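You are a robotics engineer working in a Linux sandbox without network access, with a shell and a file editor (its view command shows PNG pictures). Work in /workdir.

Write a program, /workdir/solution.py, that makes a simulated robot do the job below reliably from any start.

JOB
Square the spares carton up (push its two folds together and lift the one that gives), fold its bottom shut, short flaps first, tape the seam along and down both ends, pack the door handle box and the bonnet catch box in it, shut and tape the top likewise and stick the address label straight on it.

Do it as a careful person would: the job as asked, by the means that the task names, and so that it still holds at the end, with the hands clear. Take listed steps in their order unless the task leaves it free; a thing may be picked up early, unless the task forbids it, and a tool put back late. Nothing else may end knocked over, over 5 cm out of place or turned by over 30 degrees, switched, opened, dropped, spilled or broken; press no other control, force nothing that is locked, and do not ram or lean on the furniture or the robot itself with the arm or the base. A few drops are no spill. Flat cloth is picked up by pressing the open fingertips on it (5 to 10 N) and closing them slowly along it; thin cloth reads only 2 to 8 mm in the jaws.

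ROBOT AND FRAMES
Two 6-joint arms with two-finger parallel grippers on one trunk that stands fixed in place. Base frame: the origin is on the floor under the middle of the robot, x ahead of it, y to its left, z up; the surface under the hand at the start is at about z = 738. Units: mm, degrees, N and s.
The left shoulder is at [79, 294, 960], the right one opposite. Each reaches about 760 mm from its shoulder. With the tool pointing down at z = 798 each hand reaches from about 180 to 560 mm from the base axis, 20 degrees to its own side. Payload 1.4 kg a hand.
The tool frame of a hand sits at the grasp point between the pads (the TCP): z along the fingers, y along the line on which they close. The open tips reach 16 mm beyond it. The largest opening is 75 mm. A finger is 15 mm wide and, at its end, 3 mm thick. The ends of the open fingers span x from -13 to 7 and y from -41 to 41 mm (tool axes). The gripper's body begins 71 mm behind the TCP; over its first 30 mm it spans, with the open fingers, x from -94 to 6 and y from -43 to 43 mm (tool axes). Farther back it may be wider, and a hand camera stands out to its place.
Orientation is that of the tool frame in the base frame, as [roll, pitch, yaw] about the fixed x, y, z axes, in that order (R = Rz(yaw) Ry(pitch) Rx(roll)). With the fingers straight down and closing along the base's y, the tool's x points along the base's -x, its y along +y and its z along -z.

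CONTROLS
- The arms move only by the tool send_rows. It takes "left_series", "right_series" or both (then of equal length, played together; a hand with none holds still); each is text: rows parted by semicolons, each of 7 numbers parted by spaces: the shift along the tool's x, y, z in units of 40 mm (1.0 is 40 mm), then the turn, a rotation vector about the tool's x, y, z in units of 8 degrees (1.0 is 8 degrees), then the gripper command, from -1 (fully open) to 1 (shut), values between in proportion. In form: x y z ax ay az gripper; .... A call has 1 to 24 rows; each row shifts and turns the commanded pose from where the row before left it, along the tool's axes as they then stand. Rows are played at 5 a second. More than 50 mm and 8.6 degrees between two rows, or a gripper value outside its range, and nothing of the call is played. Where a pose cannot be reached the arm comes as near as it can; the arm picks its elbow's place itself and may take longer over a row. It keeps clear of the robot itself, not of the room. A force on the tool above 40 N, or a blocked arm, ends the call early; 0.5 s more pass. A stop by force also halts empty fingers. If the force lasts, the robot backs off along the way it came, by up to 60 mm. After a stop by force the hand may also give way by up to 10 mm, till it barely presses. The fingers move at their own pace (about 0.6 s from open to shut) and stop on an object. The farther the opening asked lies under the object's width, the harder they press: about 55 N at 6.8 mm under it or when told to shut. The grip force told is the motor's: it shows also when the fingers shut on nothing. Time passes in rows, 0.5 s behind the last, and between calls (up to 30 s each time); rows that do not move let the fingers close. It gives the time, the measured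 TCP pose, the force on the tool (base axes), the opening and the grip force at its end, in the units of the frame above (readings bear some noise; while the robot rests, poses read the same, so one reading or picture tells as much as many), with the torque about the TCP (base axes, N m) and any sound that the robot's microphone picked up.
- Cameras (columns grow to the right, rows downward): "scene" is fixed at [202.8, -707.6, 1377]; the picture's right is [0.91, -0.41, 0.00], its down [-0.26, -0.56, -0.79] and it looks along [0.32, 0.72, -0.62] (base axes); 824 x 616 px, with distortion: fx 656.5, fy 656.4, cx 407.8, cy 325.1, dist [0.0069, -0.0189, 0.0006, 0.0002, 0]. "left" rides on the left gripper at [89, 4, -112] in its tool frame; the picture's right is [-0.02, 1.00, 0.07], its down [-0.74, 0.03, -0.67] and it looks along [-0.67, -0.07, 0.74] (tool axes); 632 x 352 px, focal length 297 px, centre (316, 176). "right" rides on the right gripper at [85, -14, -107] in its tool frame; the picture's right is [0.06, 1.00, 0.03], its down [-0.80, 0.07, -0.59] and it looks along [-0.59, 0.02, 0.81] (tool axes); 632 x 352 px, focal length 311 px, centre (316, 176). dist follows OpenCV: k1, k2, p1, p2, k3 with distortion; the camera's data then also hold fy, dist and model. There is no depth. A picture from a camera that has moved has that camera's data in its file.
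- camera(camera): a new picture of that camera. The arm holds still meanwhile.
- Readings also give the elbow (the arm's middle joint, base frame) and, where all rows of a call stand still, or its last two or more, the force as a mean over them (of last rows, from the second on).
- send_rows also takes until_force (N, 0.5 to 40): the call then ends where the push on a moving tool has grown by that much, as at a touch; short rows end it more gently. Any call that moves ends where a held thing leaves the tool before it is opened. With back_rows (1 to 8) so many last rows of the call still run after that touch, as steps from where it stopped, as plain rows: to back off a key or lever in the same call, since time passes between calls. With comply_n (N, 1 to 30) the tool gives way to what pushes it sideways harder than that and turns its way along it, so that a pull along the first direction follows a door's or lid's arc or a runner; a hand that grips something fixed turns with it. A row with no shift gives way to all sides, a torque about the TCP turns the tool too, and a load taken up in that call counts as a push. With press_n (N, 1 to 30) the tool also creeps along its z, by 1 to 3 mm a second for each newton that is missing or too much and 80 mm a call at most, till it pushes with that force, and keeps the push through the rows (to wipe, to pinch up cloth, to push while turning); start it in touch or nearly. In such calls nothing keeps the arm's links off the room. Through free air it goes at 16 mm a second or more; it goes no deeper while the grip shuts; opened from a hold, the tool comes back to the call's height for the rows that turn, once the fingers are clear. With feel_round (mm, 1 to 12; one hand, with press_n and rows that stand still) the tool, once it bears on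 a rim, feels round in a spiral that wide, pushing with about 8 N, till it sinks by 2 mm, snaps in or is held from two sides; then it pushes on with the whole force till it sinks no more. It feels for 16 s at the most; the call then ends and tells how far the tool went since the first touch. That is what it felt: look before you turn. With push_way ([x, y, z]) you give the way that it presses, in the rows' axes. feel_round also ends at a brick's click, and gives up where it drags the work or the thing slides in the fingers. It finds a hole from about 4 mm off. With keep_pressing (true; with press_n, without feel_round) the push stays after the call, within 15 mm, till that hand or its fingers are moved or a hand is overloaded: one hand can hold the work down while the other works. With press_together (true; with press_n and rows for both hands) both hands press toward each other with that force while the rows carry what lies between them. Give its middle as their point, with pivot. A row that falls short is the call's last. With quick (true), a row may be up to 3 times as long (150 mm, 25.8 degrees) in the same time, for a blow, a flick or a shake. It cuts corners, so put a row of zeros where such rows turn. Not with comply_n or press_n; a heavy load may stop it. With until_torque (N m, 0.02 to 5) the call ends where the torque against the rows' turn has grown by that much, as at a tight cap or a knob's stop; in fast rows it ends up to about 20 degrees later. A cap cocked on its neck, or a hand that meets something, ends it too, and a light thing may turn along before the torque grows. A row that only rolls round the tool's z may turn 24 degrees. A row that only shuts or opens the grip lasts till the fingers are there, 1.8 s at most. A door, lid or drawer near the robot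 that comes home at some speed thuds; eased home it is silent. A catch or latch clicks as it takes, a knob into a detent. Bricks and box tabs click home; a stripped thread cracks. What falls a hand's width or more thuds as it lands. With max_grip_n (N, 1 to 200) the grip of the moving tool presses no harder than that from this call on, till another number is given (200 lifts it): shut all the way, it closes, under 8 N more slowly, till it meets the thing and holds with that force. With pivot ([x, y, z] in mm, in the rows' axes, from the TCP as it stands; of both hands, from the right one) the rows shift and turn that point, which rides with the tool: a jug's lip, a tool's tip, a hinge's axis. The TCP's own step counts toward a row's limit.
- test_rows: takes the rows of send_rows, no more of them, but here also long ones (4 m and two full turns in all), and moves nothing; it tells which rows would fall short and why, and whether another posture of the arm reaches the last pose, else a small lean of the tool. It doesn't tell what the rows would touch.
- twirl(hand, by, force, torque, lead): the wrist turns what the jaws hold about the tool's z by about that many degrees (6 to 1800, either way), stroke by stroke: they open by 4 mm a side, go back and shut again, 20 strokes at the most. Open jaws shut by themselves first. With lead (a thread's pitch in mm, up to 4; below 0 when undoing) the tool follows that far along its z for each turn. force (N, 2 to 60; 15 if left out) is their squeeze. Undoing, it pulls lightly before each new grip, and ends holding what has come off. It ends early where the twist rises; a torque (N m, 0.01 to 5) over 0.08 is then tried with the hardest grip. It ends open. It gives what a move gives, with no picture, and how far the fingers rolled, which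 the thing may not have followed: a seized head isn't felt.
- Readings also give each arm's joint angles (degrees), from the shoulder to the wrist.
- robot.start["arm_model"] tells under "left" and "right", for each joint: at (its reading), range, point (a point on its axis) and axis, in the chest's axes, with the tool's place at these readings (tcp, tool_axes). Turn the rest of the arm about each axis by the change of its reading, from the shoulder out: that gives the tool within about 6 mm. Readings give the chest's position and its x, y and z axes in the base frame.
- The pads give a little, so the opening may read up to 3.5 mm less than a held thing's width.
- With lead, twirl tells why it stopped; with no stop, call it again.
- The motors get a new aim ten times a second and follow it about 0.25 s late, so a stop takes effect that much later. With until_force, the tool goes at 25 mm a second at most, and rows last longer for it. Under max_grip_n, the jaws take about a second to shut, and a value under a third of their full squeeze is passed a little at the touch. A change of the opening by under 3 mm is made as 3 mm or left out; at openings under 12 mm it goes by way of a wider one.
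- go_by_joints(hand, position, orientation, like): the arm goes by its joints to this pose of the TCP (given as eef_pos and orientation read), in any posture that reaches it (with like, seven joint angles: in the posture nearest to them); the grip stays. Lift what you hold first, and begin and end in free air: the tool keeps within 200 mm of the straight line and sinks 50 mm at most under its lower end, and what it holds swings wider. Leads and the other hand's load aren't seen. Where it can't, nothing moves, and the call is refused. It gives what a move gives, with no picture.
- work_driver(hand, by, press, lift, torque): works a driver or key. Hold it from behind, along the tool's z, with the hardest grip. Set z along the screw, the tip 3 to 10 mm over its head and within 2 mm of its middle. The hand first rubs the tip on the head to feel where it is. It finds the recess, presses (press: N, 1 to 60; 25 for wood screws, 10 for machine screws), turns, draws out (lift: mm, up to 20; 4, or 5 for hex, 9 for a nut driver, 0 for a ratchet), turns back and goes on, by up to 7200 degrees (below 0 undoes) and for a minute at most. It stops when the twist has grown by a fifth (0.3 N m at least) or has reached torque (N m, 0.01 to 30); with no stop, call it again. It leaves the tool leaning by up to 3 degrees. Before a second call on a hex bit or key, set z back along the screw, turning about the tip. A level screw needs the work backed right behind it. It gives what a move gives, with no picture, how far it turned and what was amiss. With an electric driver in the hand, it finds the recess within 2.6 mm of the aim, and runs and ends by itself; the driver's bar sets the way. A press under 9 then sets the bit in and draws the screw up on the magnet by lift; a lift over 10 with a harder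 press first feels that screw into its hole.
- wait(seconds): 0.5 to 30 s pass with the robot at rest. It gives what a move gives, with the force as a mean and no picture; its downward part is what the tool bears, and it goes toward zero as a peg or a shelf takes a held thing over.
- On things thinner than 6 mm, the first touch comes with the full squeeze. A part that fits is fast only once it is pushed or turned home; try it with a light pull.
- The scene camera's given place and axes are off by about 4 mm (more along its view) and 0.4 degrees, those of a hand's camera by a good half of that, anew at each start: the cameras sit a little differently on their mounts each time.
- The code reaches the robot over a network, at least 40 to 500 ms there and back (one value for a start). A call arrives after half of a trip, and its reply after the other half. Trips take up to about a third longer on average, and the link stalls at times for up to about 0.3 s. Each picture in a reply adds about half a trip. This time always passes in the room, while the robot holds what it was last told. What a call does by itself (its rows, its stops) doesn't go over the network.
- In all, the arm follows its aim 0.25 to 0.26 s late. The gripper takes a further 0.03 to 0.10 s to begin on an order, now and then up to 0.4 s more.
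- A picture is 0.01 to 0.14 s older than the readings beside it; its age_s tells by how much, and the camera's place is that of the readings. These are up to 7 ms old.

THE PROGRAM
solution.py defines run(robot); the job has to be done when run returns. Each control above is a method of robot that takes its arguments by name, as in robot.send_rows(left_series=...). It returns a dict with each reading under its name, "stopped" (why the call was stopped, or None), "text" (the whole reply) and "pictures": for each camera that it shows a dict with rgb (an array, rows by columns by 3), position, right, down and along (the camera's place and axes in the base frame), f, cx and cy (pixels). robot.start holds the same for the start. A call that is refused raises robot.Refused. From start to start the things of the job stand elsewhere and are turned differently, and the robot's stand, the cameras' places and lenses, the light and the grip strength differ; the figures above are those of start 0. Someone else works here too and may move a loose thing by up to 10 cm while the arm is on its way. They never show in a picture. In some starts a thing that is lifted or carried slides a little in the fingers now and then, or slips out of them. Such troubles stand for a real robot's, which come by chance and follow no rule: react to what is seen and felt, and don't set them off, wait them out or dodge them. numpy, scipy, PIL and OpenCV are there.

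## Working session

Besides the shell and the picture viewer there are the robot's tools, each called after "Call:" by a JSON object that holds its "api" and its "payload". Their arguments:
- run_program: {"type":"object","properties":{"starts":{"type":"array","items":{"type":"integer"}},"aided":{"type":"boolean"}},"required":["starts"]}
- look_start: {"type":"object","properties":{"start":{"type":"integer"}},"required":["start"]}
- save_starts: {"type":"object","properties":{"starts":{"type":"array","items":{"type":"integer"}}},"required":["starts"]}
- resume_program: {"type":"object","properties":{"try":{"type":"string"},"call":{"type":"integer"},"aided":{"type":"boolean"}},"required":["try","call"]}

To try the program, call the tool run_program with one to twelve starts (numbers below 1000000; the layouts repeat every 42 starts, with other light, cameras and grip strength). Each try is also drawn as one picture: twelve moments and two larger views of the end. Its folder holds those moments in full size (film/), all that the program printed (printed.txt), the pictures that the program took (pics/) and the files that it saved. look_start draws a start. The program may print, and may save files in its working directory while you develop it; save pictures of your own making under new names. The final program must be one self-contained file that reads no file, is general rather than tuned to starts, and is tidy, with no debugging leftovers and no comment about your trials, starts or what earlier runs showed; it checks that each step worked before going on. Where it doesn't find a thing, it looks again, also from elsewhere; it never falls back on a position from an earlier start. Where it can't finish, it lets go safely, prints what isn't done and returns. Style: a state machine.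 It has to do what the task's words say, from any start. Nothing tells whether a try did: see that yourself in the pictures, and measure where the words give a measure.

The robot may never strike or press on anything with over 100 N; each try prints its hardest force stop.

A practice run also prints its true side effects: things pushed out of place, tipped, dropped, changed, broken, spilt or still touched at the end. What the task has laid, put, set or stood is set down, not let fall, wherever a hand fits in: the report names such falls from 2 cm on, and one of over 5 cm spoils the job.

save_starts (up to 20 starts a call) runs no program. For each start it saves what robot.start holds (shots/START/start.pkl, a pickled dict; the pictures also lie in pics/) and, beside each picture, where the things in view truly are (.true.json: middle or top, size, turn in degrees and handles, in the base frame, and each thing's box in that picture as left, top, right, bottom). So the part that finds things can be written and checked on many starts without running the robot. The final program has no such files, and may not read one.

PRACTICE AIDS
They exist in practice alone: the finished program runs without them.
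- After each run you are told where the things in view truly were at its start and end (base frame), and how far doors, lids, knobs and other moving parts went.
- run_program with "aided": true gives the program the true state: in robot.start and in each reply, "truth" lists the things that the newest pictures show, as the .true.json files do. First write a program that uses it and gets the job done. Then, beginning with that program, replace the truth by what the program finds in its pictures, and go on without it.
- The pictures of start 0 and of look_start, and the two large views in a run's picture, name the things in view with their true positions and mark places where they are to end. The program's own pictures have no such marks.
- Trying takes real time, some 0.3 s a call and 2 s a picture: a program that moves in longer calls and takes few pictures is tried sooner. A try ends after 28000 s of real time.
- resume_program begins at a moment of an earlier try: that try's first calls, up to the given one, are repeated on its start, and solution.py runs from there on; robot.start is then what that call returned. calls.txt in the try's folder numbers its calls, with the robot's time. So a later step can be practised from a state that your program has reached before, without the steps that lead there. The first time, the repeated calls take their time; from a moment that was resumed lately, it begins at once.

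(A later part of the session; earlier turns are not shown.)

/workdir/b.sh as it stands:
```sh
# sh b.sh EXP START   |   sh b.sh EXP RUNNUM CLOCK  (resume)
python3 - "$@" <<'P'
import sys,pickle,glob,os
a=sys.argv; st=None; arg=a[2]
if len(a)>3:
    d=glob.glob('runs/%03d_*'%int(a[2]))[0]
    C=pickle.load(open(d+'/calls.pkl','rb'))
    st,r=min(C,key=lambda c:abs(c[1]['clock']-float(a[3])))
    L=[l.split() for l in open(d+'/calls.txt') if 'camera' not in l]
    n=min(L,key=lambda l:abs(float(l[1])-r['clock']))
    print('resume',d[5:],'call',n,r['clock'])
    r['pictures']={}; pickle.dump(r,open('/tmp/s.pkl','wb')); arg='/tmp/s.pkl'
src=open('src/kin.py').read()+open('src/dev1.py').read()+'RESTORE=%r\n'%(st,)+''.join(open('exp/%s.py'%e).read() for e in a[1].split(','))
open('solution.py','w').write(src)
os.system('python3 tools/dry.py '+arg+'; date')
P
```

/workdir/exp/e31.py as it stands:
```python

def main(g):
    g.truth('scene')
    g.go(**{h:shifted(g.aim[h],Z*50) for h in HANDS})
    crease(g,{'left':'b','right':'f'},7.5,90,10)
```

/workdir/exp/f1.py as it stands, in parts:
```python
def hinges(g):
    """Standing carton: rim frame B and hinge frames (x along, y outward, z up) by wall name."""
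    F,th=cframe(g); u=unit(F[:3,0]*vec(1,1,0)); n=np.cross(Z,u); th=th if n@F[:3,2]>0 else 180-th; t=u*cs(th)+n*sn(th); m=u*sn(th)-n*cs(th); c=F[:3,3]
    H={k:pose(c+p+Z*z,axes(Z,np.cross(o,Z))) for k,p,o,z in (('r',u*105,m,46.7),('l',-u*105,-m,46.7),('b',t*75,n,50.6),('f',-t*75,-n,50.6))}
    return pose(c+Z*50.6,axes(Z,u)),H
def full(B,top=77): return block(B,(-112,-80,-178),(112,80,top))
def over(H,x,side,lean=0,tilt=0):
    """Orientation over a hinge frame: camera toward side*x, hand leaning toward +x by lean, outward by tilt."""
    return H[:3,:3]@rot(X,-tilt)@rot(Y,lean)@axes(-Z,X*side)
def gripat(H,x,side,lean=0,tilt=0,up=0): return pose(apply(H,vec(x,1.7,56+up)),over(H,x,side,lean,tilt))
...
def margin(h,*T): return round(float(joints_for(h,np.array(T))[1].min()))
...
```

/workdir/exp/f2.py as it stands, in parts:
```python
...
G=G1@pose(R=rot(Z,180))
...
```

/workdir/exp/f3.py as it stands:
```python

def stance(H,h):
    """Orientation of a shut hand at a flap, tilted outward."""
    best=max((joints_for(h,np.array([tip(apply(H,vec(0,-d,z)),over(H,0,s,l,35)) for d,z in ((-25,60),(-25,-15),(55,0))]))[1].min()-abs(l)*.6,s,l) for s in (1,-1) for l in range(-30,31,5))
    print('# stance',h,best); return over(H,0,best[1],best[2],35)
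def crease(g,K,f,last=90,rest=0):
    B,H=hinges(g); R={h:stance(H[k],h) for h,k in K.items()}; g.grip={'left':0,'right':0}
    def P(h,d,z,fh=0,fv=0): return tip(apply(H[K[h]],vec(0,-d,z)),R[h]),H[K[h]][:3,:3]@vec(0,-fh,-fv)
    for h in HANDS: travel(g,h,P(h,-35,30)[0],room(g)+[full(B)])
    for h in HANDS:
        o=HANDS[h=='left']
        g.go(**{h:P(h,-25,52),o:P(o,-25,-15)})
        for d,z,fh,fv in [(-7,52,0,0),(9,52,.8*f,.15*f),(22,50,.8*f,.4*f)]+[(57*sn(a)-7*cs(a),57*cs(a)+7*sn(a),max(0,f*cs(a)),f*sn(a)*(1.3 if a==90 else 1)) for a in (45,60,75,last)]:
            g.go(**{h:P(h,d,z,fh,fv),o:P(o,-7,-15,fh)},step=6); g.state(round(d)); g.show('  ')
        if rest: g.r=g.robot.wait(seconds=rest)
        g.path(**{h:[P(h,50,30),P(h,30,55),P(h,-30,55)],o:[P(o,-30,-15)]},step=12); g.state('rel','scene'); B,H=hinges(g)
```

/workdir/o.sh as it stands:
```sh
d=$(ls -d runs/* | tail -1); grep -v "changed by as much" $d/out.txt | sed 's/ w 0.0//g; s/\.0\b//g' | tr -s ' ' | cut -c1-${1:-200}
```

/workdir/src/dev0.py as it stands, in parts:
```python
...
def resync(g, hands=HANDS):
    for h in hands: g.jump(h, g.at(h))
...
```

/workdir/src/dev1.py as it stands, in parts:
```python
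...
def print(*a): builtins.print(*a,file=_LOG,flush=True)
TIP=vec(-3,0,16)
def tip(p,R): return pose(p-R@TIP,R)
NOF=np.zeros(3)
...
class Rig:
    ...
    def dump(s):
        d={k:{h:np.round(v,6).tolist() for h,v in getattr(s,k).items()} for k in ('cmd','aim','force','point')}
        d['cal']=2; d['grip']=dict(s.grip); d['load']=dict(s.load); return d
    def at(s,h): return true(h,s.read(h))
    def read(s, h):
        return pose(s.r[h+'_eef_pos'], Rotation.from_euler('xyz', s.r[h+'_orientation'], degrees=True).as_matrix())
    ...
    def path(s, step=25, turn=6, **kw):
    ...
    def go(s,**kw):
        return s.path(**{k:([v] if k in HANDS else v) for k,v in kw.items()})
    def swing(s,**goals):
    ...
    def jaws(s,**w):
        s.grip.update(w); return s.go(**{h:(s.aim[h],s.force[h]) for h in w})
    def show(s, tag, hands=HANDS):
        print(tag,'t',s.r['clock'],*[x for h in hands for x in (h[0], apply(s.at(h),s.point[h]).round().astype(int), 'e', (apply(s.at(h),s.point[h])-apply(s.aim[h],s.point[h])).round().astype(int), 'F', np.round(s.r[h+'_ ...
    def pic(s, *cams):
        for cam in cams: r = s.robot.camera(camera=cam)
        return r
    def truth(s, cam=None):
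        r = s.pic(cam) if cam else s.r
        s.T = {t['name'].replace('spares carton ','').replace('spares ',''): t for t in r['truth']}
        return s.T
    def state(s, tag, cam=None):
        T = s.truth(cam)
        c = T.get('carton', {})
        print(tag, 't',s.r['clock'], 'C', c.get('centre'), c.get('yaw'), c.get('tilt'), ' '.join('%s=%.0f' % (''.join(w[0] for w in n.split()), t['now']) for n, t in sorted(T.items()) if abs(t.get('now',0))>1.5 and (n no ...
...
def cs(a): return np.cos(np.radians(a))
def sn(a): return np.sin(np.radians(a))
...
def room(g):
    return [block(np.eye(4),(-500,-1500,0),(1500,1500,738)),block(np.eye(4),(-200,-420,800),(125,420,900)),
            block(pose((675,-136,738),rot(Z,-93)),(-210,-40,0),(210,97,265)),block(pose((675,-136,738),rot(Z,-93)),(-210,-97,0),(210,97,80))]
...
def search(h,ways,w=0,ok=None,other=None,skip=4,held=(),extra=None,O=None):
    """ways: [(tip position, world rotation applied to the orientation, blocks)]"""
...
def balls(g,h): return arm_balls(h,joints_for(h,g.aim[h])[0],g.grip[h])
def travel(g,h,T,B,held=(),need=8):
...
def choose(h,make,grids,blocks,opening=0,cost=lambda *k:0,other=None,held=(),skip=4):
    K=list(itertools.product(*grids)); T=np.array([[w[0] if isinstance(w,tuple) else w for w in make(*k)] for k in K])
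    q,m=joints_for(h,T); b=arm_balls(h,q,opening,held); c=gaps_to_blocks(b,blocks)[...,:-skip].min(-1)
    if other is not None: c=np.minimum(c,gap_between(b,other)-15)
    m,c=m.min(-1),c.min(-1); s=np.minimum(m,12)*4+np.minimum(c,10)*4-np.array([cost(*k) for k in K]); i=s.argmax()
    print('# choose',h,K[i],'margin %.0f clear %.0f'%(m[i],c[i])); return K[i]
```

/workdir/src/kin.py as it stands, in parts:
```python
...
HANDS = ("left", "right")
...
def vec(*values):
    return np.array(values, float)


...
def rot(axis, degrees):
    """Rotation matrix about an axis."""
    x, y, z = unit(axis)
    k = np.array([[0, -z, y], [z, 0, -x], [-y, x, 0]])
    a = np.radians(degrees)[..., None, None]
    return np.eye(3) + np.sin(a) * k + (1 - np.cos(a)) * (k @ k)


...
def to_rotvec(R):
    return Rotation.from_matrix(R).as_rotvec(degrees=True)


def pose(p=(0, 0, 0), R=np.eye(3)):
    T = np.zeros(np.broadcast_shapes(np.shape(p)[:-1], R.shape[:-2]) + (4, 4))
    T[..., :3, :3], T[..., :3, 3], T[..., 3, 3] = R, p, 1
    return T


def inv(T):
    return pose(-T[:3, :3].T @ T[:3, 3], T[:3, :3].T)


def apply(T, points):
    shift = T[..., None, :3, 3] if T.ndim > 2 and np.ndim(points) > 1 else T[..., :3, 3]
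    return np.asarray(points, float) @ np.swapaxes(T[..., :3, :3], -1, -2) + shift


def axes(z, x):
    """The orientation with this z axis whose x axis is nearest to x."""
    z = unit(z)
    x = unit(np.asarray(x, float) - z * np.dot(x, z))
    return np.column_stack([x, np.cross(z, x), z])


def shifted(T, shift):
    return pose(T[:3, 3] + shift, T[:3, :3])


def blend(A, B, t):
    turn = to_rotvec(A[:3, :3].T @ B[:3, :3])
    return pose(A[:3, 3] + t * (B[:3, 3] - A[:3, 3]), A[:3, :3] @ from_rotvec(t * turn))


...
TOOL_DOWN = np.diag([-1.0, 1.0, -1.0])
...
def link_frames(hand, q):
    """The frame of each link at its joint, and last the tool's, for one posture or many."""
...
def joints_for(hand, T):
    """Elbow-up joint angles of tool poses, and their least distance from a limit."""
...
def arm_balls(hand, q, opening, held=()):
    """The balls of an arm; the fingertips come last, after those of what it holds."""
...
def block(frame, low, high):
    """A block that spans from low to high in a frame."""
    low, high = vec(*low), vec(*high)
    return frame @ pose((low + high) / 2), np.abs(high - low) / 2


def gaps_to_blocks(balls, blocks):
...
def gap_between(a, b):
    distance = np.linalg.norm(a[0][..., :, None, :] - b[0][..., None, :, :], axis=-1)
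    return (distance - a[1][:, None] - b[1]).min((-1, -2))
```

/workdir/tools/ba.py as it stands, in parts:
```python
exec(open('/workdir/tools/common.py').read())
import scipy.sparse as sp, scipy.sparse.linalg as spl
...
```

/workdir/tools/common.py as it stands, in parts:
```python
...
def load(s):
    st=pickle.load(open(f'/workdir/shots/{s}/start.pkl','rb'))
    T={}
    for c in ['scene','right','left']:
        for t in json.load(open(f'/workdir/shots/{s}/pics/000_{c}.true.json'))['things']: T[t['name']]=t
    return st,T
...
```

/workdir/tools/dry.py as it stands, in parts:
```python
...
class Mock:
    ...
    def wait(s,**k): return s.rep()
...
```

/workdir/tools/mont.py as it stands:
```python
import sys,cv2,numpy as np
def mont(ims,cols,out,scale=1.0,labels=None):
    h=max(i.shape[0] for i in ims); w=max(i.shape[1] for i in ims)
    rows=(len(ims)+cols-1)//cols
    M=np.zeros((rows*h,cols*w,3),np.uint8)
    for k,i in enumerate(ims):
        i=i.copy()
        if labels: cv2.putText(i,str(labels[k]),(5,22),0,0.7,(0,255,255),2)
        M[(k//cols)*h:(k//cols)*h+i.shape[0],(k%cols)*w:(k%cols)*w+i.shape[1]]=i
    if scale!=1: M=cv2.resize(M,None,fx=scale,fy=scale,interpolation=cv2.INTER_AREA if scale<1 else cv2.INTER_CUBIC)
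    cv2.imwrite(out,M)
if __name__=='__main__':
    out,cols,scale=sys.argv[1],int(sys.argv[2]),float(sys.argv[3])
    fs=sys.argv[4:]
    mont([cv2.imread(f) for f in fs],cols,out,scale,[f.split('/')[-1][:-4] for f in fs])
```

```bash
cd /workdir && cat >> exp/f3.py <<'E'
def slide(g,E):
    B,H=hinges(g); K={'left':'l','right':'r'}; S={'left':-1,'right':1}; E=pose(list(E[:2])+[B[2,3]],rot(Z,E[2]))
    def hand(h,t,gap,f,k,e=NOF):
        D=blend(B,E,t); F=D@inv(B)@H[K[h]]
        return tip(apply(F,vec(0,6+gap,-25))+e,over(F,0,*k)),-D[:3,0]*S[h]*f
    C={h:choose(h,lambda *k:[hand(h,t,gap,0,k) for t in (0,1) for gap in (0,25)],[(1,-1),(-30,-15,15,30),(35,45)],room(g),cost=lambda s,a,b:-s*a*.1) for h in HANDS}
    g.grip={'left':0,'right':0}
    for h in HANDS: travel(g,h,hand(h,0,25,0,C[h])[0],room(g)+[full(B)])
    g.go(**{h:hand(h,0,0,0,C[h]) for h in HANDS},step=8); g.go(**{h:hand(h,0,0,7,C[h]) for h in HANDS})
    e0={h:apply(g.at(h),TIP)-apply(g.aim[h],TIP) for h in HANDS}; e={h:NOF for h in HANDS}
    for i in range(3):
        g.go(**{h:hand(h,1,0,7,C[h],e[h]) for h in HANDS},step=8); g.show('slide'); g.state('')
        for h in HANDS: e[h]=e[h]+.7*(apply(hand(h,1,0,7,C[h])[0],TIP)-apply(g.at(h),TIP))*vec(1,1,0)
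        d=(e['left']-e['right'])@E[:3,0]/2
        for h in HANDS: e[h]=e[h]+S[h]*d*E[:3,0]
    g.go(**{h:hand(h,1,0,0,C[h]) for h in HANDS}); g.go(**{h:hand(h,1,25,0,C[h]) for h in HANDS}); g.state('slid','scene')
    g.assume=pose(E[:3,3]-Z*50.6,E[:3,:3]@rot(X,90))
E
sed -i 's/^    crease/    slide(g,(385,-65,-44)); crease/' exp/e31.py; sh b.sh f1,f2,f3,e31 41 518.5
```

```text
dry ok 40 calls
# choose left (1, -15, 35) margin 26 clear 16
# choose right (1, 30, 35) margin 33 clear -7
# stance left (np.float64(26.97695980032907), -1, -30)
# stance right (np.float64(25.665348365189686), 1, -25)

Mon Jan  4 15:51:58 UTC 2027
resume 041_start13 call ['298', '518.5', 's', 'send_rows'] 518.5
```

```bash
cd /workdir && sh b.sh f1,f2,f3,e31 41 524.7 | tail -1; grep -n "52[0-9]\.[0-9] s" runs/041_start13/calls.txt
```

```text
resume 041_start13 call ['299', '521.1', 's', 'send_rows'] 521.1
299:299 521.1 s send_rows
300:300 524.7 s wait
```

Call:
{"api": "resume_program", "payload": {"try": "041_start13", "call": 300, "aided": true}}

```text
start 13: the program ran to its end; ended at 606 s after 41 calls; force stops 0; side effects: parcel is still touched; picture: runs/042_start13/film.png
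truly, at the start (base frame, mm): spares carton middle [394.0, -155.0, 740.0], turned -100.0 degrees; door handle box middle [347.0, 103.0, 755.0], turned -130.0 degrees; spares carton inside top [350.0, -148.0, 817.0], turned -100.0 degrees; bonnet catch box middle [358.0, 258.0, 756.0], turned 29.0 degrees; address label middle [545.0, 205.0, 814.0], turned -101.0 degrees; spares carton left bottom flap middle [316.0, -111.0, 747.0], turned to 0.0 degrees (shut 90.0, open 0.0); spares carton front bottom flap middle [307.0, -140.0, 740.0], turned to 0.0 degrees (shut 90.0, open 0.0); label feeder middle [571.0, 199.0, 776.0], turned -101.0 degrees; spares carton left wall middle [399.0, -126.0, 747.0], turned to 2.0 degrees (shut 90.0, open 0.0); spares carton back bottom flap middle [281.0, -288.0, 749.0], turned to 0.0 degrees (shut 90.0, open 0.0); spares carton right bottom flap middle [280.0, -318.0, 743.0], turned to -0.0 degrees (shut 90.0, open 0.0); spares carton back wall middle [368.0, -303.0, 749.0], turned to 178.0 degrees (shut 90.0, open 0.0); spares carton left top flap middle [483.0, -140.0, 747.0], turned to 0.0 degrees (shut 90.0, open 0.0); spares carton front top flap middle [482.0, -171.0, 740.0], turned to 0.0 degrees (shut 90.0, open 0.0); spares carton right wall middle [363.0, -333.0, 743.0], turned to 2.0 degrees (shut 90.0, open 0.0); spares carton back top flap middle [456.0, -318.0, 749.0], turned to 0.0 degrees (shut 90.0, open 0.0)
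truly, at the end (base frame, mm): spares carton middle [424.0, -5.0, 791.0], turned -44.0 degrees; door handle box middle [406.0, -50.0, 762.0], turned 142.0 degrees; bonnet catch box middle [351.0, -100.0, 762.0], turned -46.0 degrees; spares carton front top flap middle [422.0, -7.0, 880.0], turned to 5.2 degrees (shut 90.0, open 0.0); spares carton back top flap middle [317.0, -113.0, 880.0], turned to 1.5 degrees (shut 90.0, open 0.0); spares carton right top flap middle [421.0, -108.0, 848.0], turned to 74.2 degrees (shut 90.0, open 0.0); spares carton front bottom flap middle [398.0, -32.0, 740.0], turned to 90.0 degrees (shut 90.0, open 0.0); spares carton left top flap middle [320.0, -12.0, 840.0], turned to 86.1 degrees (shut 90.0, open 0.0); spares carton right wall middle [447.0, -134.0, 791.0], turned to 90.9 degrees (shut 90.0, open 0.0); spares carton right bottom flap middle [420.0, -106.0, 744.0], turned to 89.7 degrees (shut 90.0, open 0.0); spares carton back wall middle [316.0, -114.0, 791.0], turned to 89.1 degrees (shut 90.0, open 0.0); spares carton left wall middle [293.0, 15.0, 791.0], turned to 90.9 degrees (shut 90.0, open 0.0); spares carton back bottom flap middle [342.0, -86.0, 740.0], turned to 90.0 degrees (shut 90.0, open 0.0); leaflet middle [674.0, -136.0, 871.0], turned -93.0 degrees; blue tape gun middle [477.0, -528.0, 767.0], turned 43.0 degrees
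truly, parts that move: spares carton left bottom flap turns from 90 (shut) to 0 (open) degrees: 0 at the start, 0 to 0 on the way, 0 at the end; spares carton front bottom flap turns from 90 (shut) to 0 (open) degrees: 0 at the start, 0 to 90.2 on the way, 90 at the end; spares carton left wall turns from 90 (shut) to 0 (open) degrees: 2 at the start, 2 to 90.9 on the way, 90.9 at the end; spares carton back bottom flap turns from 90 (shut) to 0 (open) degrees: 0 at the start, 0 to 90.2 on the way, 90 at the end; spares carton right bottom flap turns from 90 (shut) to 0 (open) degrees: -0 at the start, -0 to 89.9 on the way, 89.7 at the end; spares carton back wall turns from 90 (shut) to 0 (open) degrees: 178 at the start, 89.1 to 178 on the way, 89.1 at the end; spares carton left top flap turns from 90 (shut) to 0 (open) degrees: 0 at the start, -1.5 to 150.8 on the way, 86.1 at the end; spares carton front top flap turns from 90 (shut) to 0 (open) degrees: 0 at the start, 0 to 17.3 on the way, 5.2 at the end
```

```bash
cd /workdir && sh o.sh 150 | sed 's/.bf=90 *//g'
```

```text
# choose left (1, -15, 35) margin 26 clear 16
# choose right (1, 30, 35) margin 33 clear -7
slide t 541.1 l [312 14 814] e [7 2 2] F [-4 6 1] r [ 462 -144 812] e [-3 -2 -1] F [ 2 -6 1]
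 t 541.1 C [439, -8, 791] -46 90 bw=92 ltf=86 rtf=74 rw=88
slide t 541.9 l [307 12 814] e [6 3 2] F [-4 5 -1] r [ 463 -142 812] e [-3 -3 -1] F [ 4 -5 -1]
 t 541.9 C [435, -6, 791] -44 90 bw=92 ltf=86 rtf=74 rw=88
slide t 542.7 l [307 12 814] e [6 3 2] F [-4 7 1] r [ 463 -141 812] e [-4 -2 -1] F [ 2 -6 1]
 t 542.7 C [435, -6, 791] -43 90 bw=92 ltf=86 rtf=74 rw=88
 ! left hand out of reach, approached as far as the arm can: row 1 (row 1: the arm would meet the robot's body; short by 22 mm and 0 degrees)
slid t 545.2 C [435, -5, 791] -43 90 bw=92 rtf=74 rw=88
# stance left (np.float64(28.243663483445573), -1, -30)
# stance right (np.float64(26.99650403606978), 1, -25)
-7 t 558.6 C [435, -5, 791] -43 90 bw=92 rtf=74 rw=88
 t 558.6 l [458 -13 890] e [ 20 -11 -3] F [ 2 -1 0] r [ 330 -124 827] e [-1 1 1] F [-1 0 0]
9 t 560 C [431, -8, 792] -43 90 bw=92 ftf=11 rtf=74 rw=88
 t 560 l [447 -25 891] e [ 19 -12 -3] F [6 4 1] r [ 335 -122 829] e [4 3 2] F [-3 -4 2]
22 t 561.3 C [432, -9, 791] -43 90 bw=92 ftf=16 rtf=74 rw=88
 t 561.3 l [445 -28 889] e [26 -6 -3] F [5 6 3] r [ 335 -122 829] e [4 3 2] F [-4 -4 1]
35 t 562.5 C [432, -12, 791] -44 90 bw=92 ftf=17 rtf=74 rw=88
 t 562.5 l [445 -33 884] e [35 0 -3] F [7 7 6] r [ 333 -124 828] e [2 1 2] F [-3 -4 -1]
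46 t 563.7 C [431, -14, 791] -44 90 bw=92 ftf=16 rtf=74 rw=88
 t 563.7 l [448 -33 871] e [46 7 -5] F [5 6 4] r [ 330 -125 828] e [0 0 2] F [-3 -5 2]
53 t 564.9 C [430, -14, 791] -44 90 bw=92 ftf=11 rtf=74 rw=88
 t 564.9 l [453 -32 859] e [56 14 -4] F [5 5 4] r [ 330 -126 828] e [-1 0 1] F [-2 -3 2]
57 t 566.1 C [427, -16, 791] -44 90 bw=92 ftf=5 rtf=74 rw=88
 t 566.1 l [450 -29 842] e [55 19 -7] F [ 4 7 12] r [ 326 -128 826] e [-5 -3 0] F [-2 -1 1]
rel t 580.1 C [403, -26, 791] -42 90 ftf=5 ltf=86 lw=88 rtf=74
-7 t 583 C [404, -26, 791] -42 90 ftf=5 ltf=86 lw=88 rtf=74
 t 583 l [427 -33 823] e [ 20 -11 -3] F [2 0 0] r [ 298 -146 893] e [-3 1 -1] F [ 0 0 -1]
9 t 584.5 C [401, -27, 791] -42 90 btf=7 ftf=5 ltf=86 lw=89 rtf=74
 t 584.5 l [423 -36 824] e [ 16 -15 -2] F [4 4 0] r [ 308 -134 896] e [-4 1 2] F [-5 -6 2]
22 t 585.7 C [401, -26, 791] -42 90 btf=14 ftf=5 ltf=86 lw=91 rtf=75
 t 585.7 l [423 -36 824] e [ 16 -15 -2] F [5 5 0] r [ 310 -126 894] e [-11 0 2] F [-8 -6 5]
35 t 587 C [407, -23, 791] -44 90 btf=14 ftf=5 ltf=86 lw=91 rtf=75
 t 587 l [428 -33 824] e [ 21 -11 -3] F [ 2 4 -2] r [ 309 -123 878] e [-21 -7 -9] F [-6 -4 4]
46 t 588.2 C [415, -19, 791] -47 90 btf=14 ftf=5 ltf=86 lw=91 rtf=75
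 t 588.2 l [436 -30 825] e [29 -8 -2] F [4 4 1] r [ 313 -119 863] e [-24 -12 -13] F [-8 -6 5]
53 t 589.3 C [420, -15, 791] -46 90 btf=10 ftf=5 ltf=86 lw=91 rtf=74
 t 589.3 l [441 -25 824] e [34 -3 -2] F [4 6 0] r [ 316 -120 846] e [-26 -18 -17] F [-8 -8 8]
57 t 590.6 C [421, -12, 791] -45 90 btf=8 ftf=5 ltf=86 lw=91 rtf=74
 t 590.6 l [444 -22 824] e [37 0 -3] F [3 5 0] r [ 319 -121 839] e [-26 -21 -10] F [ -6 -12 18]
rel t 604.4 C [424, -5, 791] -44 90 ftf=5 ltf=86 lw=91 rtf=74
```

```bash
cd /workdir
cat > exp/e31.py <<'E'

def main(g):
    g.truth('scene'); B,H=hinges(g); S={'left':-1,'right':1}; K={'left':'l','right':'r'}
    def P(h,a,f,rho=52):
        F=H[K[h]]; return tip(apply(F,vec(27*S[h],-rho*sn(a)+6*cs(a),rho*cs(a)+6*sn(a))),over(F,0,S[h],3*S[h],16)),F[:3,:3]@vec(0,-cs(min(a,130)),-sn(min(a,130)))*f
    g.path(**{h:[P(h,a,f) for a,f in ((120,3),(90,0),(50,0))] for h in HANDS},step=10); g.state('rel')
    g.go(**{h:shifted(g.aim[h],Z*50) for h in HANDS})
    slide(g,(385,-65,-44)); crease(g,{'left':'b','right':'f'},7.5,90,10)
    if type(g.robot).__name__=='Mock': return
    rs=np.random.RandomState(0); log=[]
    for h in HANDS: g.swing(**{h:pose((300,S[h]*-300,1020),TOOL_DOWN)})
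    for h in HANDS:
        n=0
        while n<200:
            q=rs.uniform([-110,-40,40,-80,-80,-115],[110,80,170,85,80,115]); T=link_frames(h,q)[-1]
            if abs(joints_for(h,T)[0]-q).max()>1 or T[0,3]<170 or not 740<T[2,3]<1150 or T[2,2]>0 or T[1,3]*S[h]<-120: continue
            b=arm_balls(h,q,0); c=gaps_to_blocks(b,room(g)[1:2]).min()
            if not -15<c<50 or gap_between(b,balls(g,HANDS[h=='left']))<50: continue
            if joints_for(h,np.array([blend(g.cmd[h],T,t) for t in np.linspace(0,1,12)]))[1].min()<2: continue
            D=inv(g.cmd[h])@T; r=g.robot.test_rows(**{h+'_series':' '.join('%.5f'%x for x in list(D[:3,3]/40)+list(to_rotvec(D[:3,:3])/8)+[1])}); n+=1
            log.append((h,q,g.cmd[h],c,r['text']))
    pickle.dump(log,open('log.pkl','wb'))
E
sed -i 's/\[(1,-1),(-30,-15,15,30),(35,45)\],room(g),cost=lambda s,a,b:-s\*a\*.1/[(1,-1),(-30,-15,15,30),(35,45)],room(g)+[block(np.eye(4),(0,-420,800),(155,420,930))],cost=lambda s,a,b:-s*a*.1/' exp/f3.py; sh b.sh f1,f2,f3,e31 41 559.6
```

```text
dry ok 42 calls
# choose left (-1, 30, 35) margin 34 clear 30
# choose right (1, 30, 35) margin 33 clear -7
# stance left (np.float64(26.97695980032907), -1, -30)
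# stance right (np.float64(25.665348365189686), 1, -25)

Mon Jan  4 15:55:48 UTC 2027
resume 041_start13 call ['308', '559.6', 's', 'send_rows'] 559.6
```

Call:
{"api": "resume_program", "payload": {"try": "041_start13", "call": 308, "aided": true}}

```text
start 13: the program ran to its end; ended at 693 s after 444 calls; force stops 0; side effects: none; picture: runs/043_start13/film.png
truly, at the start (base frame, mm): spares carton middle [394.0, -155.0, 740.0], turned -100.0 degrees; door handle box middle [347.0, 103.0, 755.0], turned -130.0 degrees; spares carton inside top [350.0, -148.0, 817.0], turned -100.0 degrees; bonnet catch box middle [358.0, 258.0, 756.0], turned 29.0 degrees; address label middle [545.0, 205.0, 814.0], turned -101.0 degrees; spares carton left bottom flap middle [316.0, -111.0, 747.0], turned to 0.0 degrees (shut 90.0, open 0.0); spares carton front bottom flap middle [307.0, -140.0, 740.0], turned to 0.0 degrees (shut 90.0, open 0.0); label feeder middle [571.0, 199.0, 776.0], turned -101.0 degrees; spares carton left wall middle [399.0, -126.0, 747.0], turned to 2.0 degrees (shut 90.0, open 0.0); spares carton back bottom flap middle [281.0, -288.0, 749.0], turned to 0.0 degrees (shut 90.0, open 0.0); spares carton right bottom flap middle [280.0, -318.0, 743.0], turned to -0.0 degrees (shut 90.0, open 0.0); spares carton back wall middle [368.0, -303.0, 749.0], turned to 178.0 degrees (shut 90.0, open 0.0); spares carton left top flap middle [483.0, -140.0, 747.0], turned to 0.0 degrees (shut 90.0, open 0.0); spares carton front top flap middle [482.0, -171.0, 740.0], turned to 0.0 degrees (shut 90.0, open 0.0); spares carton right wall middle [363.0, -333.0, 743.0], turned to 2.0 degrees (shut 90.0, open 0.0); spares carton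 back top flap middle [456.0, -318.0, 749.0], turned to 0.0 degrees (shut 90.0, open 0.0)
truly, at the end (base frame, mm): spares carton middle [418.0, -2.0, 791.0], turned -38.0 degrees; door handle box middle [405.0, -49.0, 762.0], turned 148.0 degrees; address label middle [545.0, 205.0, 814.0], turned -101.0 degrees; spares carton back top flap middle [323.0, -116.0, 879.0], turned to 7.9 degrees (shut 90.0, open 0.0); spares carton back wall middle [320.0, -120.0, 791.0], turned to 88.6 degrees (shut 90.0, open 0.0); spares carton right top flap middle [424.0, -103.0, 845.0], turned to 78.9 degrees (shut 90.0, open 0.0); spares carton right wall middle [453.0, -127.0, 791.0], turned to 91.4 degrees (shut 90.0, open 0.0); spares carton left top flap middle [315.0, -19.0, 839.0], turned to 88.2 degrees (shut 90.0, open 0.0); spares carton front top flap middle [415.0, -5.0, 879.0], turned to 6.6 degrees (shut 90.0, open 0.0); spares carton back bottom flap middle [344.0, -90.0, 740.0], turned to 90.0 degrees (shut 90.0, open 0.0); spares carton left wall middle [285.0, 5.0, 791.0], turned to 91.4 degrees (shut 90.0, open 0.0); label feeder middle [571.0, 199.0, 776.0], turned -101.0 degrees; blue tape gun middle [477.0, -528.0, 767.0], turned 43.0 degrees; spares carton left bottom flap middle [315.0, -19.0, 744.0], turned to 89.7 degrees (shut 90.0, open 0.0)
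truly, parts that move: spares carton left bottom flap turns from 90 (shut) to 0 (open) degrees: 0 at the start, 0 to 89.8 on the way, 89.7 at the end; spares carton front bottom flap turns from 90 (shut) to 0 (open) degrees: 0 at the start, 0 to 0 on the way, 0 at the end; spares carton left wall turns from 90 (shut) to 0 (open) degrees: 2 at the start, 2 to 91.4 on the way, 91.4 at the end; spares carton back bottom flap turns from 90 (shut) to 0 (open) degrees: 0 at the start, 0 to 90.1 on the way, 90 at the end; spares carton right bottom flap turns from 90 (shut) to 0 (open) degrees: -0 at the start, -0 to -0 on the way, -0 at the end; spares carton back wall turns from 90 (shut) to 0 (open) degrees: 178 at the start, 88.6 to 178 on the way, 88.6 at the end; spares carton left top flap turns from 90 (shut) to 0 (open) degrees: 0 at the start, 0 to 150.7 on the way, 88.2 at the end; spares carton front top flap turns from 90 (shut) to 0 (open) degrees: 0 at the start, 0 to 23 on the way, 6.6 at the end
```

```bash
cd /workdir && sh o.sh 150 | sed 's/.bf=90 *//g'; python3 - <<'E'
import pickle
L=pickle.load(open('/workdir/runs/043_start13/log.pkl','rb'))
for l in L[:8]: print(round(l[3]),l[4][:300])
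E
```

```text
rel t 562.6 C [489, -57, 791] -60 90 ltf=88 lw=88 rtf=77
# choose left (-1, 30, 35) margin 34 clear 30
# choose right (1, 30, 35) margin 33 clear -7
slide t 577 l [317 13 814] e [12 1 2] F [-2 6 0] r [ 466 -148 812] e [ 1 -6 -1] F [ 4 -7 0]
 t 577 C [445, -12, 791] -46 90 ltf=88 lw=88 rtf=77
slide t 577.7 l [309 11 815] e [11 0 2] F [-3 6 0] r [ 465 -144 811] e [ 1 -7 -1] F [ 4 -7 1]
 t 577.7 C [437, -9, 791] -44 90 ltf=88 lw=88 rtf=77
slide t 578.6 l [307 11 814] e [12 0 2] F [-3 6 1] r [ 465 -142 811] e [ 2 -7 -1] F [ 5 -7 0]
 t 578.6 C [436, -8, 791] -43 90 ltf=88 lw=88 rtf=77
slid t 580.8 C [436, -7, 791] -43 90 ltf=88 lw=88 rtf=77
# stance left (np.float64(28.70671056516244), -1, -30)
# stance right (np.float64(28.032364584055813), 1, -25)
-7 t 590.7 C [436, -8, 791] -43 90 ltf=88 lw=88 rtf=77
 t 590.7 l [444 0 890] e [ 4 4 -4] F [0 1 0] r [ 331 -127 828] e [-2 1 1] F [-1 0 0]
9 t 592.1 C [431, -10, 791] -42 90 ftf=12 ltf=88 lw=88 rtf=77
 t 592.1 l [430 -13 890] e [ 2 2 -3] F [5 5 2] r [ 336 -125 830] e [3 3 3] F [-3 -4 0]
22 t 593.3 C [431, -10, 791] -42 90 ftf=22 ltf=88 lw=88 rtf=77
 t 593.3 l [425 -19 887] e [ 5 6 -4] F [4 6 3] r [ 336 -125 830] e [3 3 3] F [-4 -3 1]
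35 t 594.5 C [431, -10, 791] -42 90 ftf=23 ltf=88 lw=88 rtf=77
 t 594.5 l [428 -20 881] e [17 15 -6] F [6 7 5] r [ 336 -125 830] e [3 3 3] F [-2 -3 2]
46 t 595.7 C [430, -12, 791] -42 90 ftf=23 ltf=88 lw=88 rtf=77
 t 595.7 l [431 -21 871] e [28 21 -5] F [5 7 6] r [ 334 -127 829] e [2 1 2] F [-2 -3 0]
53 t 596.9 C [426, -15, 791] -42 90 ftf=16 ltf=88 lw=88 rtf=77
 t 596.9 l [436 -21 856] e [37 27 -7] F [4 8 7] r [ 330 -130 828] e [-3 -2 1] F [-4 -5 2]
57 t 598.1 C [426, -15, 791] -42 90 ftf=9 ltf=88 lw=88 rtf=77
 t 598.1 l [437 -18 842] e [40 33 -7] F [ 3 9 12] r [ 330 -130 827] e [-3 -2 0] F [-1 -3 2]
rel t 611.9 C [396, -21, 791] -36 90 ftf=9 ltf=88 lw=88 rtf=77
-7 t 614.9 C [396, -21, 791] -36 90 ftf=9 ltf=88 lw=88 rtf=77
 t 614.9 l [401 -14 823] e [ 2 3 -4] F [2 0 0] r [ 306 -153 893] e [-2 1 -1] F [-1 0 1]
9 t 616.3 C [393, -22, 791] -34 90 btf=8 ftf=9 ltf=88 lw=89 rtf=78
 t 616.3 l [397 -17 824] e [-2 0 -2] F [ 4 4 -1] r [ 315 -139 895] e [-2 2 1] F [-5 -5 2]
22 t 617.5 C [393, -22, 791] -34 90 btf=16 ftf=9 ltf=88 lw=90 rtf=78
 t 617.5 l [397 -17 824] e [-2 0 -3] F [4 7 2] r [ 316 -131 892] e [-9 -1 1] F [-6 -7 6]
35 t 618.7 C [396, -19, 791] -34 90 btf=22 ftf=7 ltf=88 lw=91 rtf=79
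 t 618.7 l [400 -14 824] e [ 1 3 -3] F [3 4 1] r [ 318 -126 882] e [-15 -7 -5] F [-6 -7 5]
46 t 620 C [405, -14, 791] -37 90 btf=19 ftf=7 ltf=88 lw=91 rtf=79
 t 620 l [409 -8 824] e [10 9 -3] F [4 6 1] r [ 315 -123 861] e [-24 -12 -15] F [-6 -8 6]
53 t 621.1 C [411, -11, 791] -40 90 btf=9 ftf=7 ltf=88 lw=91 rtf=79
 t 621.1 l [416 -5 824] e [17 12 -3] F [3 5 2] r [ 313 -122 844] e [-31 -17 -20] F [-5 -5 4]
57 t 622.3 C [414, -10, 791] -41 90 btf=8 ftf=7 ltf=88 lw=91 rtf=79
 t 622.3 l [419 -3 823] e [20 14 -3] F [ 3 3 -1] r [ 314 -120 839] e [-31 -18 -10] F [ -6 -10 14]
rel t 636.2 C [418, -2, 791] -38 90 btf=8 ftf=7 ltf=88 lw=91 rtf=79
42 every row is in reach
47 every row is in reach
43 every row is in reach
36 every row is in reach
47 every row is in reach
-10 every row is in reach
35 left hand would fall short: row 1 (row 1: the arm would meet the robot's body; short by 15.0 mm and 5.0 degrees; no clear posture reaches the last pose from here; it does with the tool turned by [5.0, 12.0, 8.0] degrees about the base axes)
24 every row is in reach
```

```bash
cd /workdir && cat > /tmp/q.py <<'E'
exec(open('/workdir/tools/common.py').read())
import re,collections
L=pickle.load(open('/workdir/runs/043_start13/log.pkl','rb'))
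print(collections.Counter(re.sub(r';.*','',l[4]) for l in L))
beam=[block(np.eye(4),(-200,-420,800),(125,420,900))]
rows=[]
for h,q,A,c,t in L:
    T=link_frames(h,q)[-1]; Q=joints_for(h,np.array([blend(A,T,s) for s in np.linspace(0,1,25)]))[0]; b=arm_balls(h,Q,0); G=gaps_to_blocks(b,beam)
    if 'body' in t:
        d=float(re.search(r'short by ([\d.]+)',t)[1]); i=G[-1].argmin(); rows.append((G.min(),d,i,*b[0][-1,i]))
    elif 'every' in t: i=G.min(0).argmin(); rows.append((G.min(),-1,i,*b[0][G[:,i].argmin(),i]))
R=np.array(rows)
for lo in range(-20,50,10): m=(R[:,0]>=lo)&(R[:,0]<lo+10); print(lo,m.sum(),(R[m,1]>=0).sum())
x=R[(R[:,1]>=0)&(R[:,0]>8)]; print(x[np.argsort(x[:,0])].round().astype(int))
E
python3 /tmp/q.py
```

```text
Counter({'every row is in reach': 299, "left hand would fall short: row 1 (row 1: the arm would meet the robot's body": 51, "right hand would fall short: row 1 (row 1: the arm would meet the robot's body": 50})
-20 20 13
-10 44 21
0 57 24
10 57 21
20 51 7
30 64 9
40 104 3
[[   8   28    6  177   69  893]
 [   9   40   17  158  -21  845]
 [   9  102    6  151  -89  956]
 [  10   72   17  161  -96  811]
 [  10   73    6  179  120  823]
 [  10   93   17  159  -26  800]
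 [  10   60   17  160 -102  838]
 [  10   58   17  159  -41  811]
 [  10   40   17  159  -32  849]
 [  11   18    6  180 -291  885]
 [  11   16    6  180  194  908]
 [  12   46    6  181  -55  849]
 [  12   66   17  161 -162  839]
 [  13   23    9  173 -236  927]
 [  15   29   12  167  121  873]
 [  16   33    6  185  164  855]
 [  17   29   19  163  -66  857]
 [  17   18   14  169 -139  883]
 [  18   30    6  188  -87  878]
 [  18   14   11  170   37  894]
 [  18   38    9  169   98  943]
 [  18   71   17  168  175  781]
 [  18    8    6  175    9  937]
 [  19   20   11  171 -107  882]
 [  19   62    9  186 -166  878]
 [  19  191   17  170 -227  752]
 [  19   76   17  168  170  781]
 [  20   45   17  169  163  816]
 [  20   40   17  177 -162  817]
 [  21   40   17  171   26  830]
 [  22   15    6  191    0  862]
 [  24   43   18  162 -196  854]
 [  25    8    6  194 -128  893]
 [  29   65   18  167  -42  824]
 [  29   64    6  198   14  822]
 [  33   15    6  204   -7  870]
 [  34   16   29  164   14  853]
 [  34   23   11  188 -136  852]
 [  34   18   11  186  203  854]
 [  37   28   29  167 -216  814]
 [  37   16   28  167   76  811]
 [  37   20   28  167  -99  813]
 [  38    7   11  190   84  862]
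 [  39    9   29  171   48  815]
 [  42    8   28  172  -29  806]
 [  42   11   29  172   49  853]
 [  43    3   19  181   96  843]]
```

```bash
cd /workdir && cat > /tmp/q.py <<'E'
exec(open('/workdir/tools/common.py').read())
from scipy.optimize import minimize
L=pickle.load(open('/workdir/runs/043_start13/log.pkl','rb'))
C=np.array([arm_balls(h,q,0)[0] for h,q,A,c,t in L]); r=arm_balls('left',L[0][1],0)[1]; y=np.array(['body' in l[4] for l in L])
grp=np.array([0]*6+[1,1,1]+[2,2]+[3]*4+[4]*2+[5]+[6]*8+[7]*4)
def gap(p): return (gaps_to_blocks((C,r),[block(np.eye(4),(-200,-520,p[10]),(p[8],520,p[9]))])-p[grp]).min(1)
p0=np.r_[np.zeros(8),150,900,700]
o=minimize(lambda p:(np.logaddexp(0,gap(p)*np.where(y,1,-1)/3)*np.where(y,3,1)).sum()+1e-3*((p-p0)**2).sum(),p0,method='Powell'); print(o.x); g=gap(o.x); print(np.sort(g[y])[-10:],np.sort(g[~y])[:20])
E
python3 /tmp/q.py
```

```text
[ -0.   12.1   2.6  13.5  -2.5  -3.   13.1   9.2 158.8 852.3 700. ]
[-4.  -2.5 -1.7 -1.5 -1.1 -1.  -0.2  0.5  2.   2.9] [-10.7  -8.9  -7.5  -5.9  -5.6  -4.2  -3.   -3.   -2.4  -1.6  -1.3  -1.3  -1.1  -1.   -0.5  -0.1   0.1   0.7   0.8   1. ]
```

```bash
cd /workdir
sed -i 's/block(np.eye(4),(-200,-420,800),(125,420,900)),$/block(np.eye(4),(-200,-520,600),(180,520,866)),/' src/dev1.py; sed -i 's/room(g)+\[block(np.eye(4),(0,-420,800),(155,420,930))\]/room(g)/' exp/f3.py
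cat > /tmp/q.py <<'E'
exec(open('/workdir/tools/common.py').read()); os.chdir('/tmp')
exec(open('/workdir/src/dev1.py').read()); exec(open('/workdir/exp/f1.py').read()); print=builtins.print
for c,yaw in (((375,-65),-44),((360,-45),-44)):
  for z in (842,915):
    B=pose((*c,z),rot(Z,yaw)); print(c,yaw,z)
    H={k:B@pose(o*75,axes(Z,np.cross(o,Z))) for k,o in (('b',Y),('f',-Y))}
    for h in HANDS:
        o=HANDS[h=='left']
        for k in 'bf':
            k2='bf'[k=='b']; wall=block(H[k2],(-103,0,0),(103,3.4,77))
            def tw(e,s,lean): return [H[k]@pose(R=rot(X,a))@inv(H[k])@gripat(H[k],e*82,s,e*lean) for a in (0,35,70)]
            a=choose(h,tw,[(1,-1),(1,-1),(45,55,65,75)],room(0)+[full(B,0),wall],cost=lambda e,s,l:abs(l-65)*.1)
            bs=[arm_balls(h,joints_for(h,T)[0],3) for T in tw(*a)]; other=np.vstack([b[0] for b in bs]),np.hstack([b[1] for b in bs])
            sweep=[block(H[k]@pose(R=rot(X,a)),(-103,0,0),(103,3.4,77)) for a in (0,20,35,50,70)]
            choose(o,lambda s,y,l,t:[H[k]@tip(vec(0,-y,-3),rot(Y,t)@rot(X,l)@axes(-Z,Y*s))],[(1,-1),(100,110,120),range(-20,21,5),(-5,0,5)],room(0)+[wall]+sweep,75,other=other,cost=lambda s,y,l,t:abs(t))
E
python3 /tmp/q.py
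```

```text
(375, -65) -44 842
# choose left (-1, -1, 55) margin 24 clear -13
# choose right (-1, 100, 20, 5) margin 58 clear 9
# choose left (1, 1, 55) margin 11 clear -16
# choose right (1, 110, -20, 0) margin 54 clear 2
# choose right (-1, 1, 45) margin -6 clear -16
# choose left (1, 110, -20, -5) margin 30 clear -4
# choose right (1, -1, 45) margin -58 clear 1
# choose left (-1, 100, 20, 5) margin 27 clear 5
(375, -65) -44 915
# choose left (-1, -1, 75) margin 11 clear 1
# choose right (-1, 100, 20, 0) margin 43 clear 12
# choose left (1, 1, 75) margin 7 clear 1
# choose right (1, 110, -20, 0) margin 39 clear 2
# choose right (-1, 1, 45) margin -26 clear 9
# choose left (-1, 120, -5, -5) margin 13 clear -34
# choose right (1, -1, 55) margin -57 clear 7
# choose left (-1, 100, 10, 5) margin 12 clear -26
(360, -45) -44 842
# choose left (-1, -1, 55) margin 22 clear -13
# choose right (-1, 100, 20, 5) margin 59 clear 9
# choose left (1, 1, 45) margin 27 clear -26
# choose right (1, 100, -20, -5) margin 55 clear -4
# choose right (-1, 1, 45) margin -19 clear -18
# choose left (-1, 100, 20, -5) margin 16 clear 5
# choose right (-1, -1, 75) margin -67 clear 3
# choose left (-1, 110, 15, 5) margin 28 clear 6
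(360, -45) -44 915
# choose left (-1, -1, 75) margin 8 clear 1
# choose right (-1, 100, 20, 0) margin 43 clear 12
# choose left (1, 1, 75) margin 5 clear 1
# choose right (1, 110, -20, 0) margin 39 clear 2
# choose right (-1, 1, 45) margin -27 clear 9
# choose left (1, 100, -20, -5) margin 19 clear -22
# choose right (1, 1, 65) margin -69 clear 8
# choose left (1, 110, -5, 5) margin 17 clear -17
```

```bash
cd /workdir && cat > exp/e32.py <<'E'

def tuck(g):
    B,H=hinges(g); F=H['b']; g.grip={'left':40,'right':75}
    def A(z,f=0): return F@tip(vec(0,-102,z),rot(X,18)@axes(-Z,-Y)),-Z*f
    def tw(a,back=0): return F@pose(R=rot(X,a))@inv(F)@gripat(F,-82,-1,-60)@pose((0,0,-back))
    print('#',margin('left',tw(0,55),tw(0),tw(65)),margin('right',A(110)[0],A(-3)[0]))
    travel(g,'left',tw(0,55),room(g)+[full(B)]); travel(g,'right',A(105)[0],room(g)+[full(B)])
    g.go(left=tw(0),right=A(30),step=12); g.jaws(left=0); print(g.r['left_width']); g.go(right=A(-5,3),step=8); g.state('held','scene'); g.pic('left','right')
    for a in (20,40,55,66): g.go(left=(tw(a),-Z*3),turn=4); g.state(a); g.show('  ')
    g.r=g.robot.wait(seconds=10); g.state('wait','scene')
    g.go(left=tw(36)); g.jaws(left=40); g.go(left=tw(36,60),right=A(105),step=12); g.state('out','scene')
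def main(g):
    g.truth('scene'); tuck(g); crease(g,{'left':'b','right':'f'},7.5,90,10)
E
sh b.sh f1,f2,f3,e32 43 580.8
```

```text
dry ok 48 calls
# 22 31
# stance left (np.float64(28.70671056516244), -1, -30)
# stance right (np.float64(28.032364584055813), 1, -25)

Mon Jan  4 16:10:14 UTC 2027
resume 043_start13 call ['322', '580.8', 's', 'send_rows'] 580.8
```

Call:
{"api": "resume_program", "payload": {"try": "043_start13", "call": 322, "aided": true}}

```text
start 13: the program ran to its end; ended at 677 s after 48 calls; force stops 0; side effects: none; picture: runs/044_start13/film.png
truly, at the start (base frame, mm): spares carton middle [394.0, -155.0, 740.0], turned -100.0 degrees; door handle box middle [347.0, 103.0, 755.0], turned -130.0 degrees; spares carton inside top [350.0, -148.0, 817.0], turned -100.0 degrees; bonnet catch box middle [358.0, 258.0, 756.0], turned 29.0 degrees; address label middle [545.0, 205.0, 814.0], turned -101.0 degrees; spares carton left bottom flap middle [316.0, -111.0, 747.0], turned to 0.0 degrees (shut 90.0, open 0.0); spares carton front bottom flap middle [307.0, -140.0, 740.0], turned to 0.0 degrees (shut 90.0, open 0.0); label feeder middle [571.0, 199.0, 776.0], turned -101.0 degrees; spares carton left wall middle [399.0, -126.0, 747.0], turned to 2.0 degrees (shut 90.0, open 0.0); spares carton back bottom flap middle [281.0, -288.0, 749.0], turned to 0.0 degrees (shut 90.0, open 0.0); spares carton right bottom flap middle [280.0, -318.0, 743.0], turned to -0.0 degrees (shut 90.0, open 0.0); spares carton back wall middle [368.0, -303.0, 749.0], turned to 178.0 degrees (shut 90.0, open 0.0); spares carton left top flap middle [483.0, -140.0, 747.0], turned to 0.0 degrees (shut 90.0, open 0.0); spares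 carton front top flap middle [482.0, -171.0, 740.0], turned to 0.0 degrees (shut 90.0, open 0.0); spares carton right wall middle [363.0, -333.0, 743.0], turned to 2.0 degrees (shut 90.0, open 0.0); spares carton back top flap middle [456.0, -318.0, 749.0], turned to 0.0 degrees (shut 90.0, open 0.0)
truly, at the end (base frame, mm): spares carton middle [429.0, -13.0, 791.0], turned -39.0 degrees; address label middle [545.0, 205.0, 814.0], turned -101.0 degrees; spares carton front top flap middle [411.0, -36.0, 865.0], turned to 52.2 degrees (shut 90.0, open 0.0); spares carton back top flap middle [355.0, -111.0, 865.0], turned to 52.8 degrees (shut 90.0, open 0.0); spares carton left top flap middle [330.0, -30.0, 839.0], turned to 88.5 degrees (shut 90.0, open 0.0); spares carton back wall middle [336.0, -135.0, 791.0], turned to 91.4 degrees (shut 90.0, open 0.0); spares carton right top flap middle [436.0, -118.0, 839.0], turned to 88.1 degrees (shut 90.0, open 0.0); spares carton left wall middle [299.0, -7.0, 791.0], turned to 88.6 degrees (shut 90.0, open 0.0); spares carton right wall middle [466.0, -141.0, 791.0], turned to 88.6 degrees (shut 90.0, open 0.0); spares carton back bottom flap middle [360.0, -105.0, 740.0], turned to 90.0 degrees (shut 90.0, open 0.0); label feeder middle [571.0, 199.0, 776.0], turned -101.0 degrees; leaflet middle [674.0, -136.0, 871.0], turned -93.0 degrees; blue tape gun middle [477.0, -528.0, 767.0], turned 43.0 degrees
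truly, parts that move: spares carton left bottom flap turns from 90 (shut) to 0 (open) degrees: 0 at the start, 0 to 0 on the way, 0 at the end; spares carton front bottom flap turns from 90 (shut) to 0 (open) degrees: 0 at the start, 0 to 0 on the way, 0 at the end; spares carton left wall turns from 90 (shut) to 0 (open) degrees: 2 at the start, 2 to 88.6 on the way, 88.6 at the end; spares carton back bottom flap turns from 90 (shut) to 0 (open) degrees: 0 at the start, 0 to 90 on the way, 90 at the end; spares carton right bottom flap turns from 90 (shut) to 0 (open) degrees: -0 at the start, -0 to -0 on the way, -0 at the end; spares carton back wall turns from 90 (shut) to 0 (open) degrees: 178 at the start, 91.4 to 178 on the way, 91.4 at the end; spares carton left top flap turns from 90 (shut) to 0 (open) degrees: 0 at the start, 0 to 148.8 on the way, 88.5 at the end; spares carton front top flap turns from 90 (shut) to 0 (open) degrees: 0 at the start, 0 to 90.3 on the way, 52.2 at the end
```

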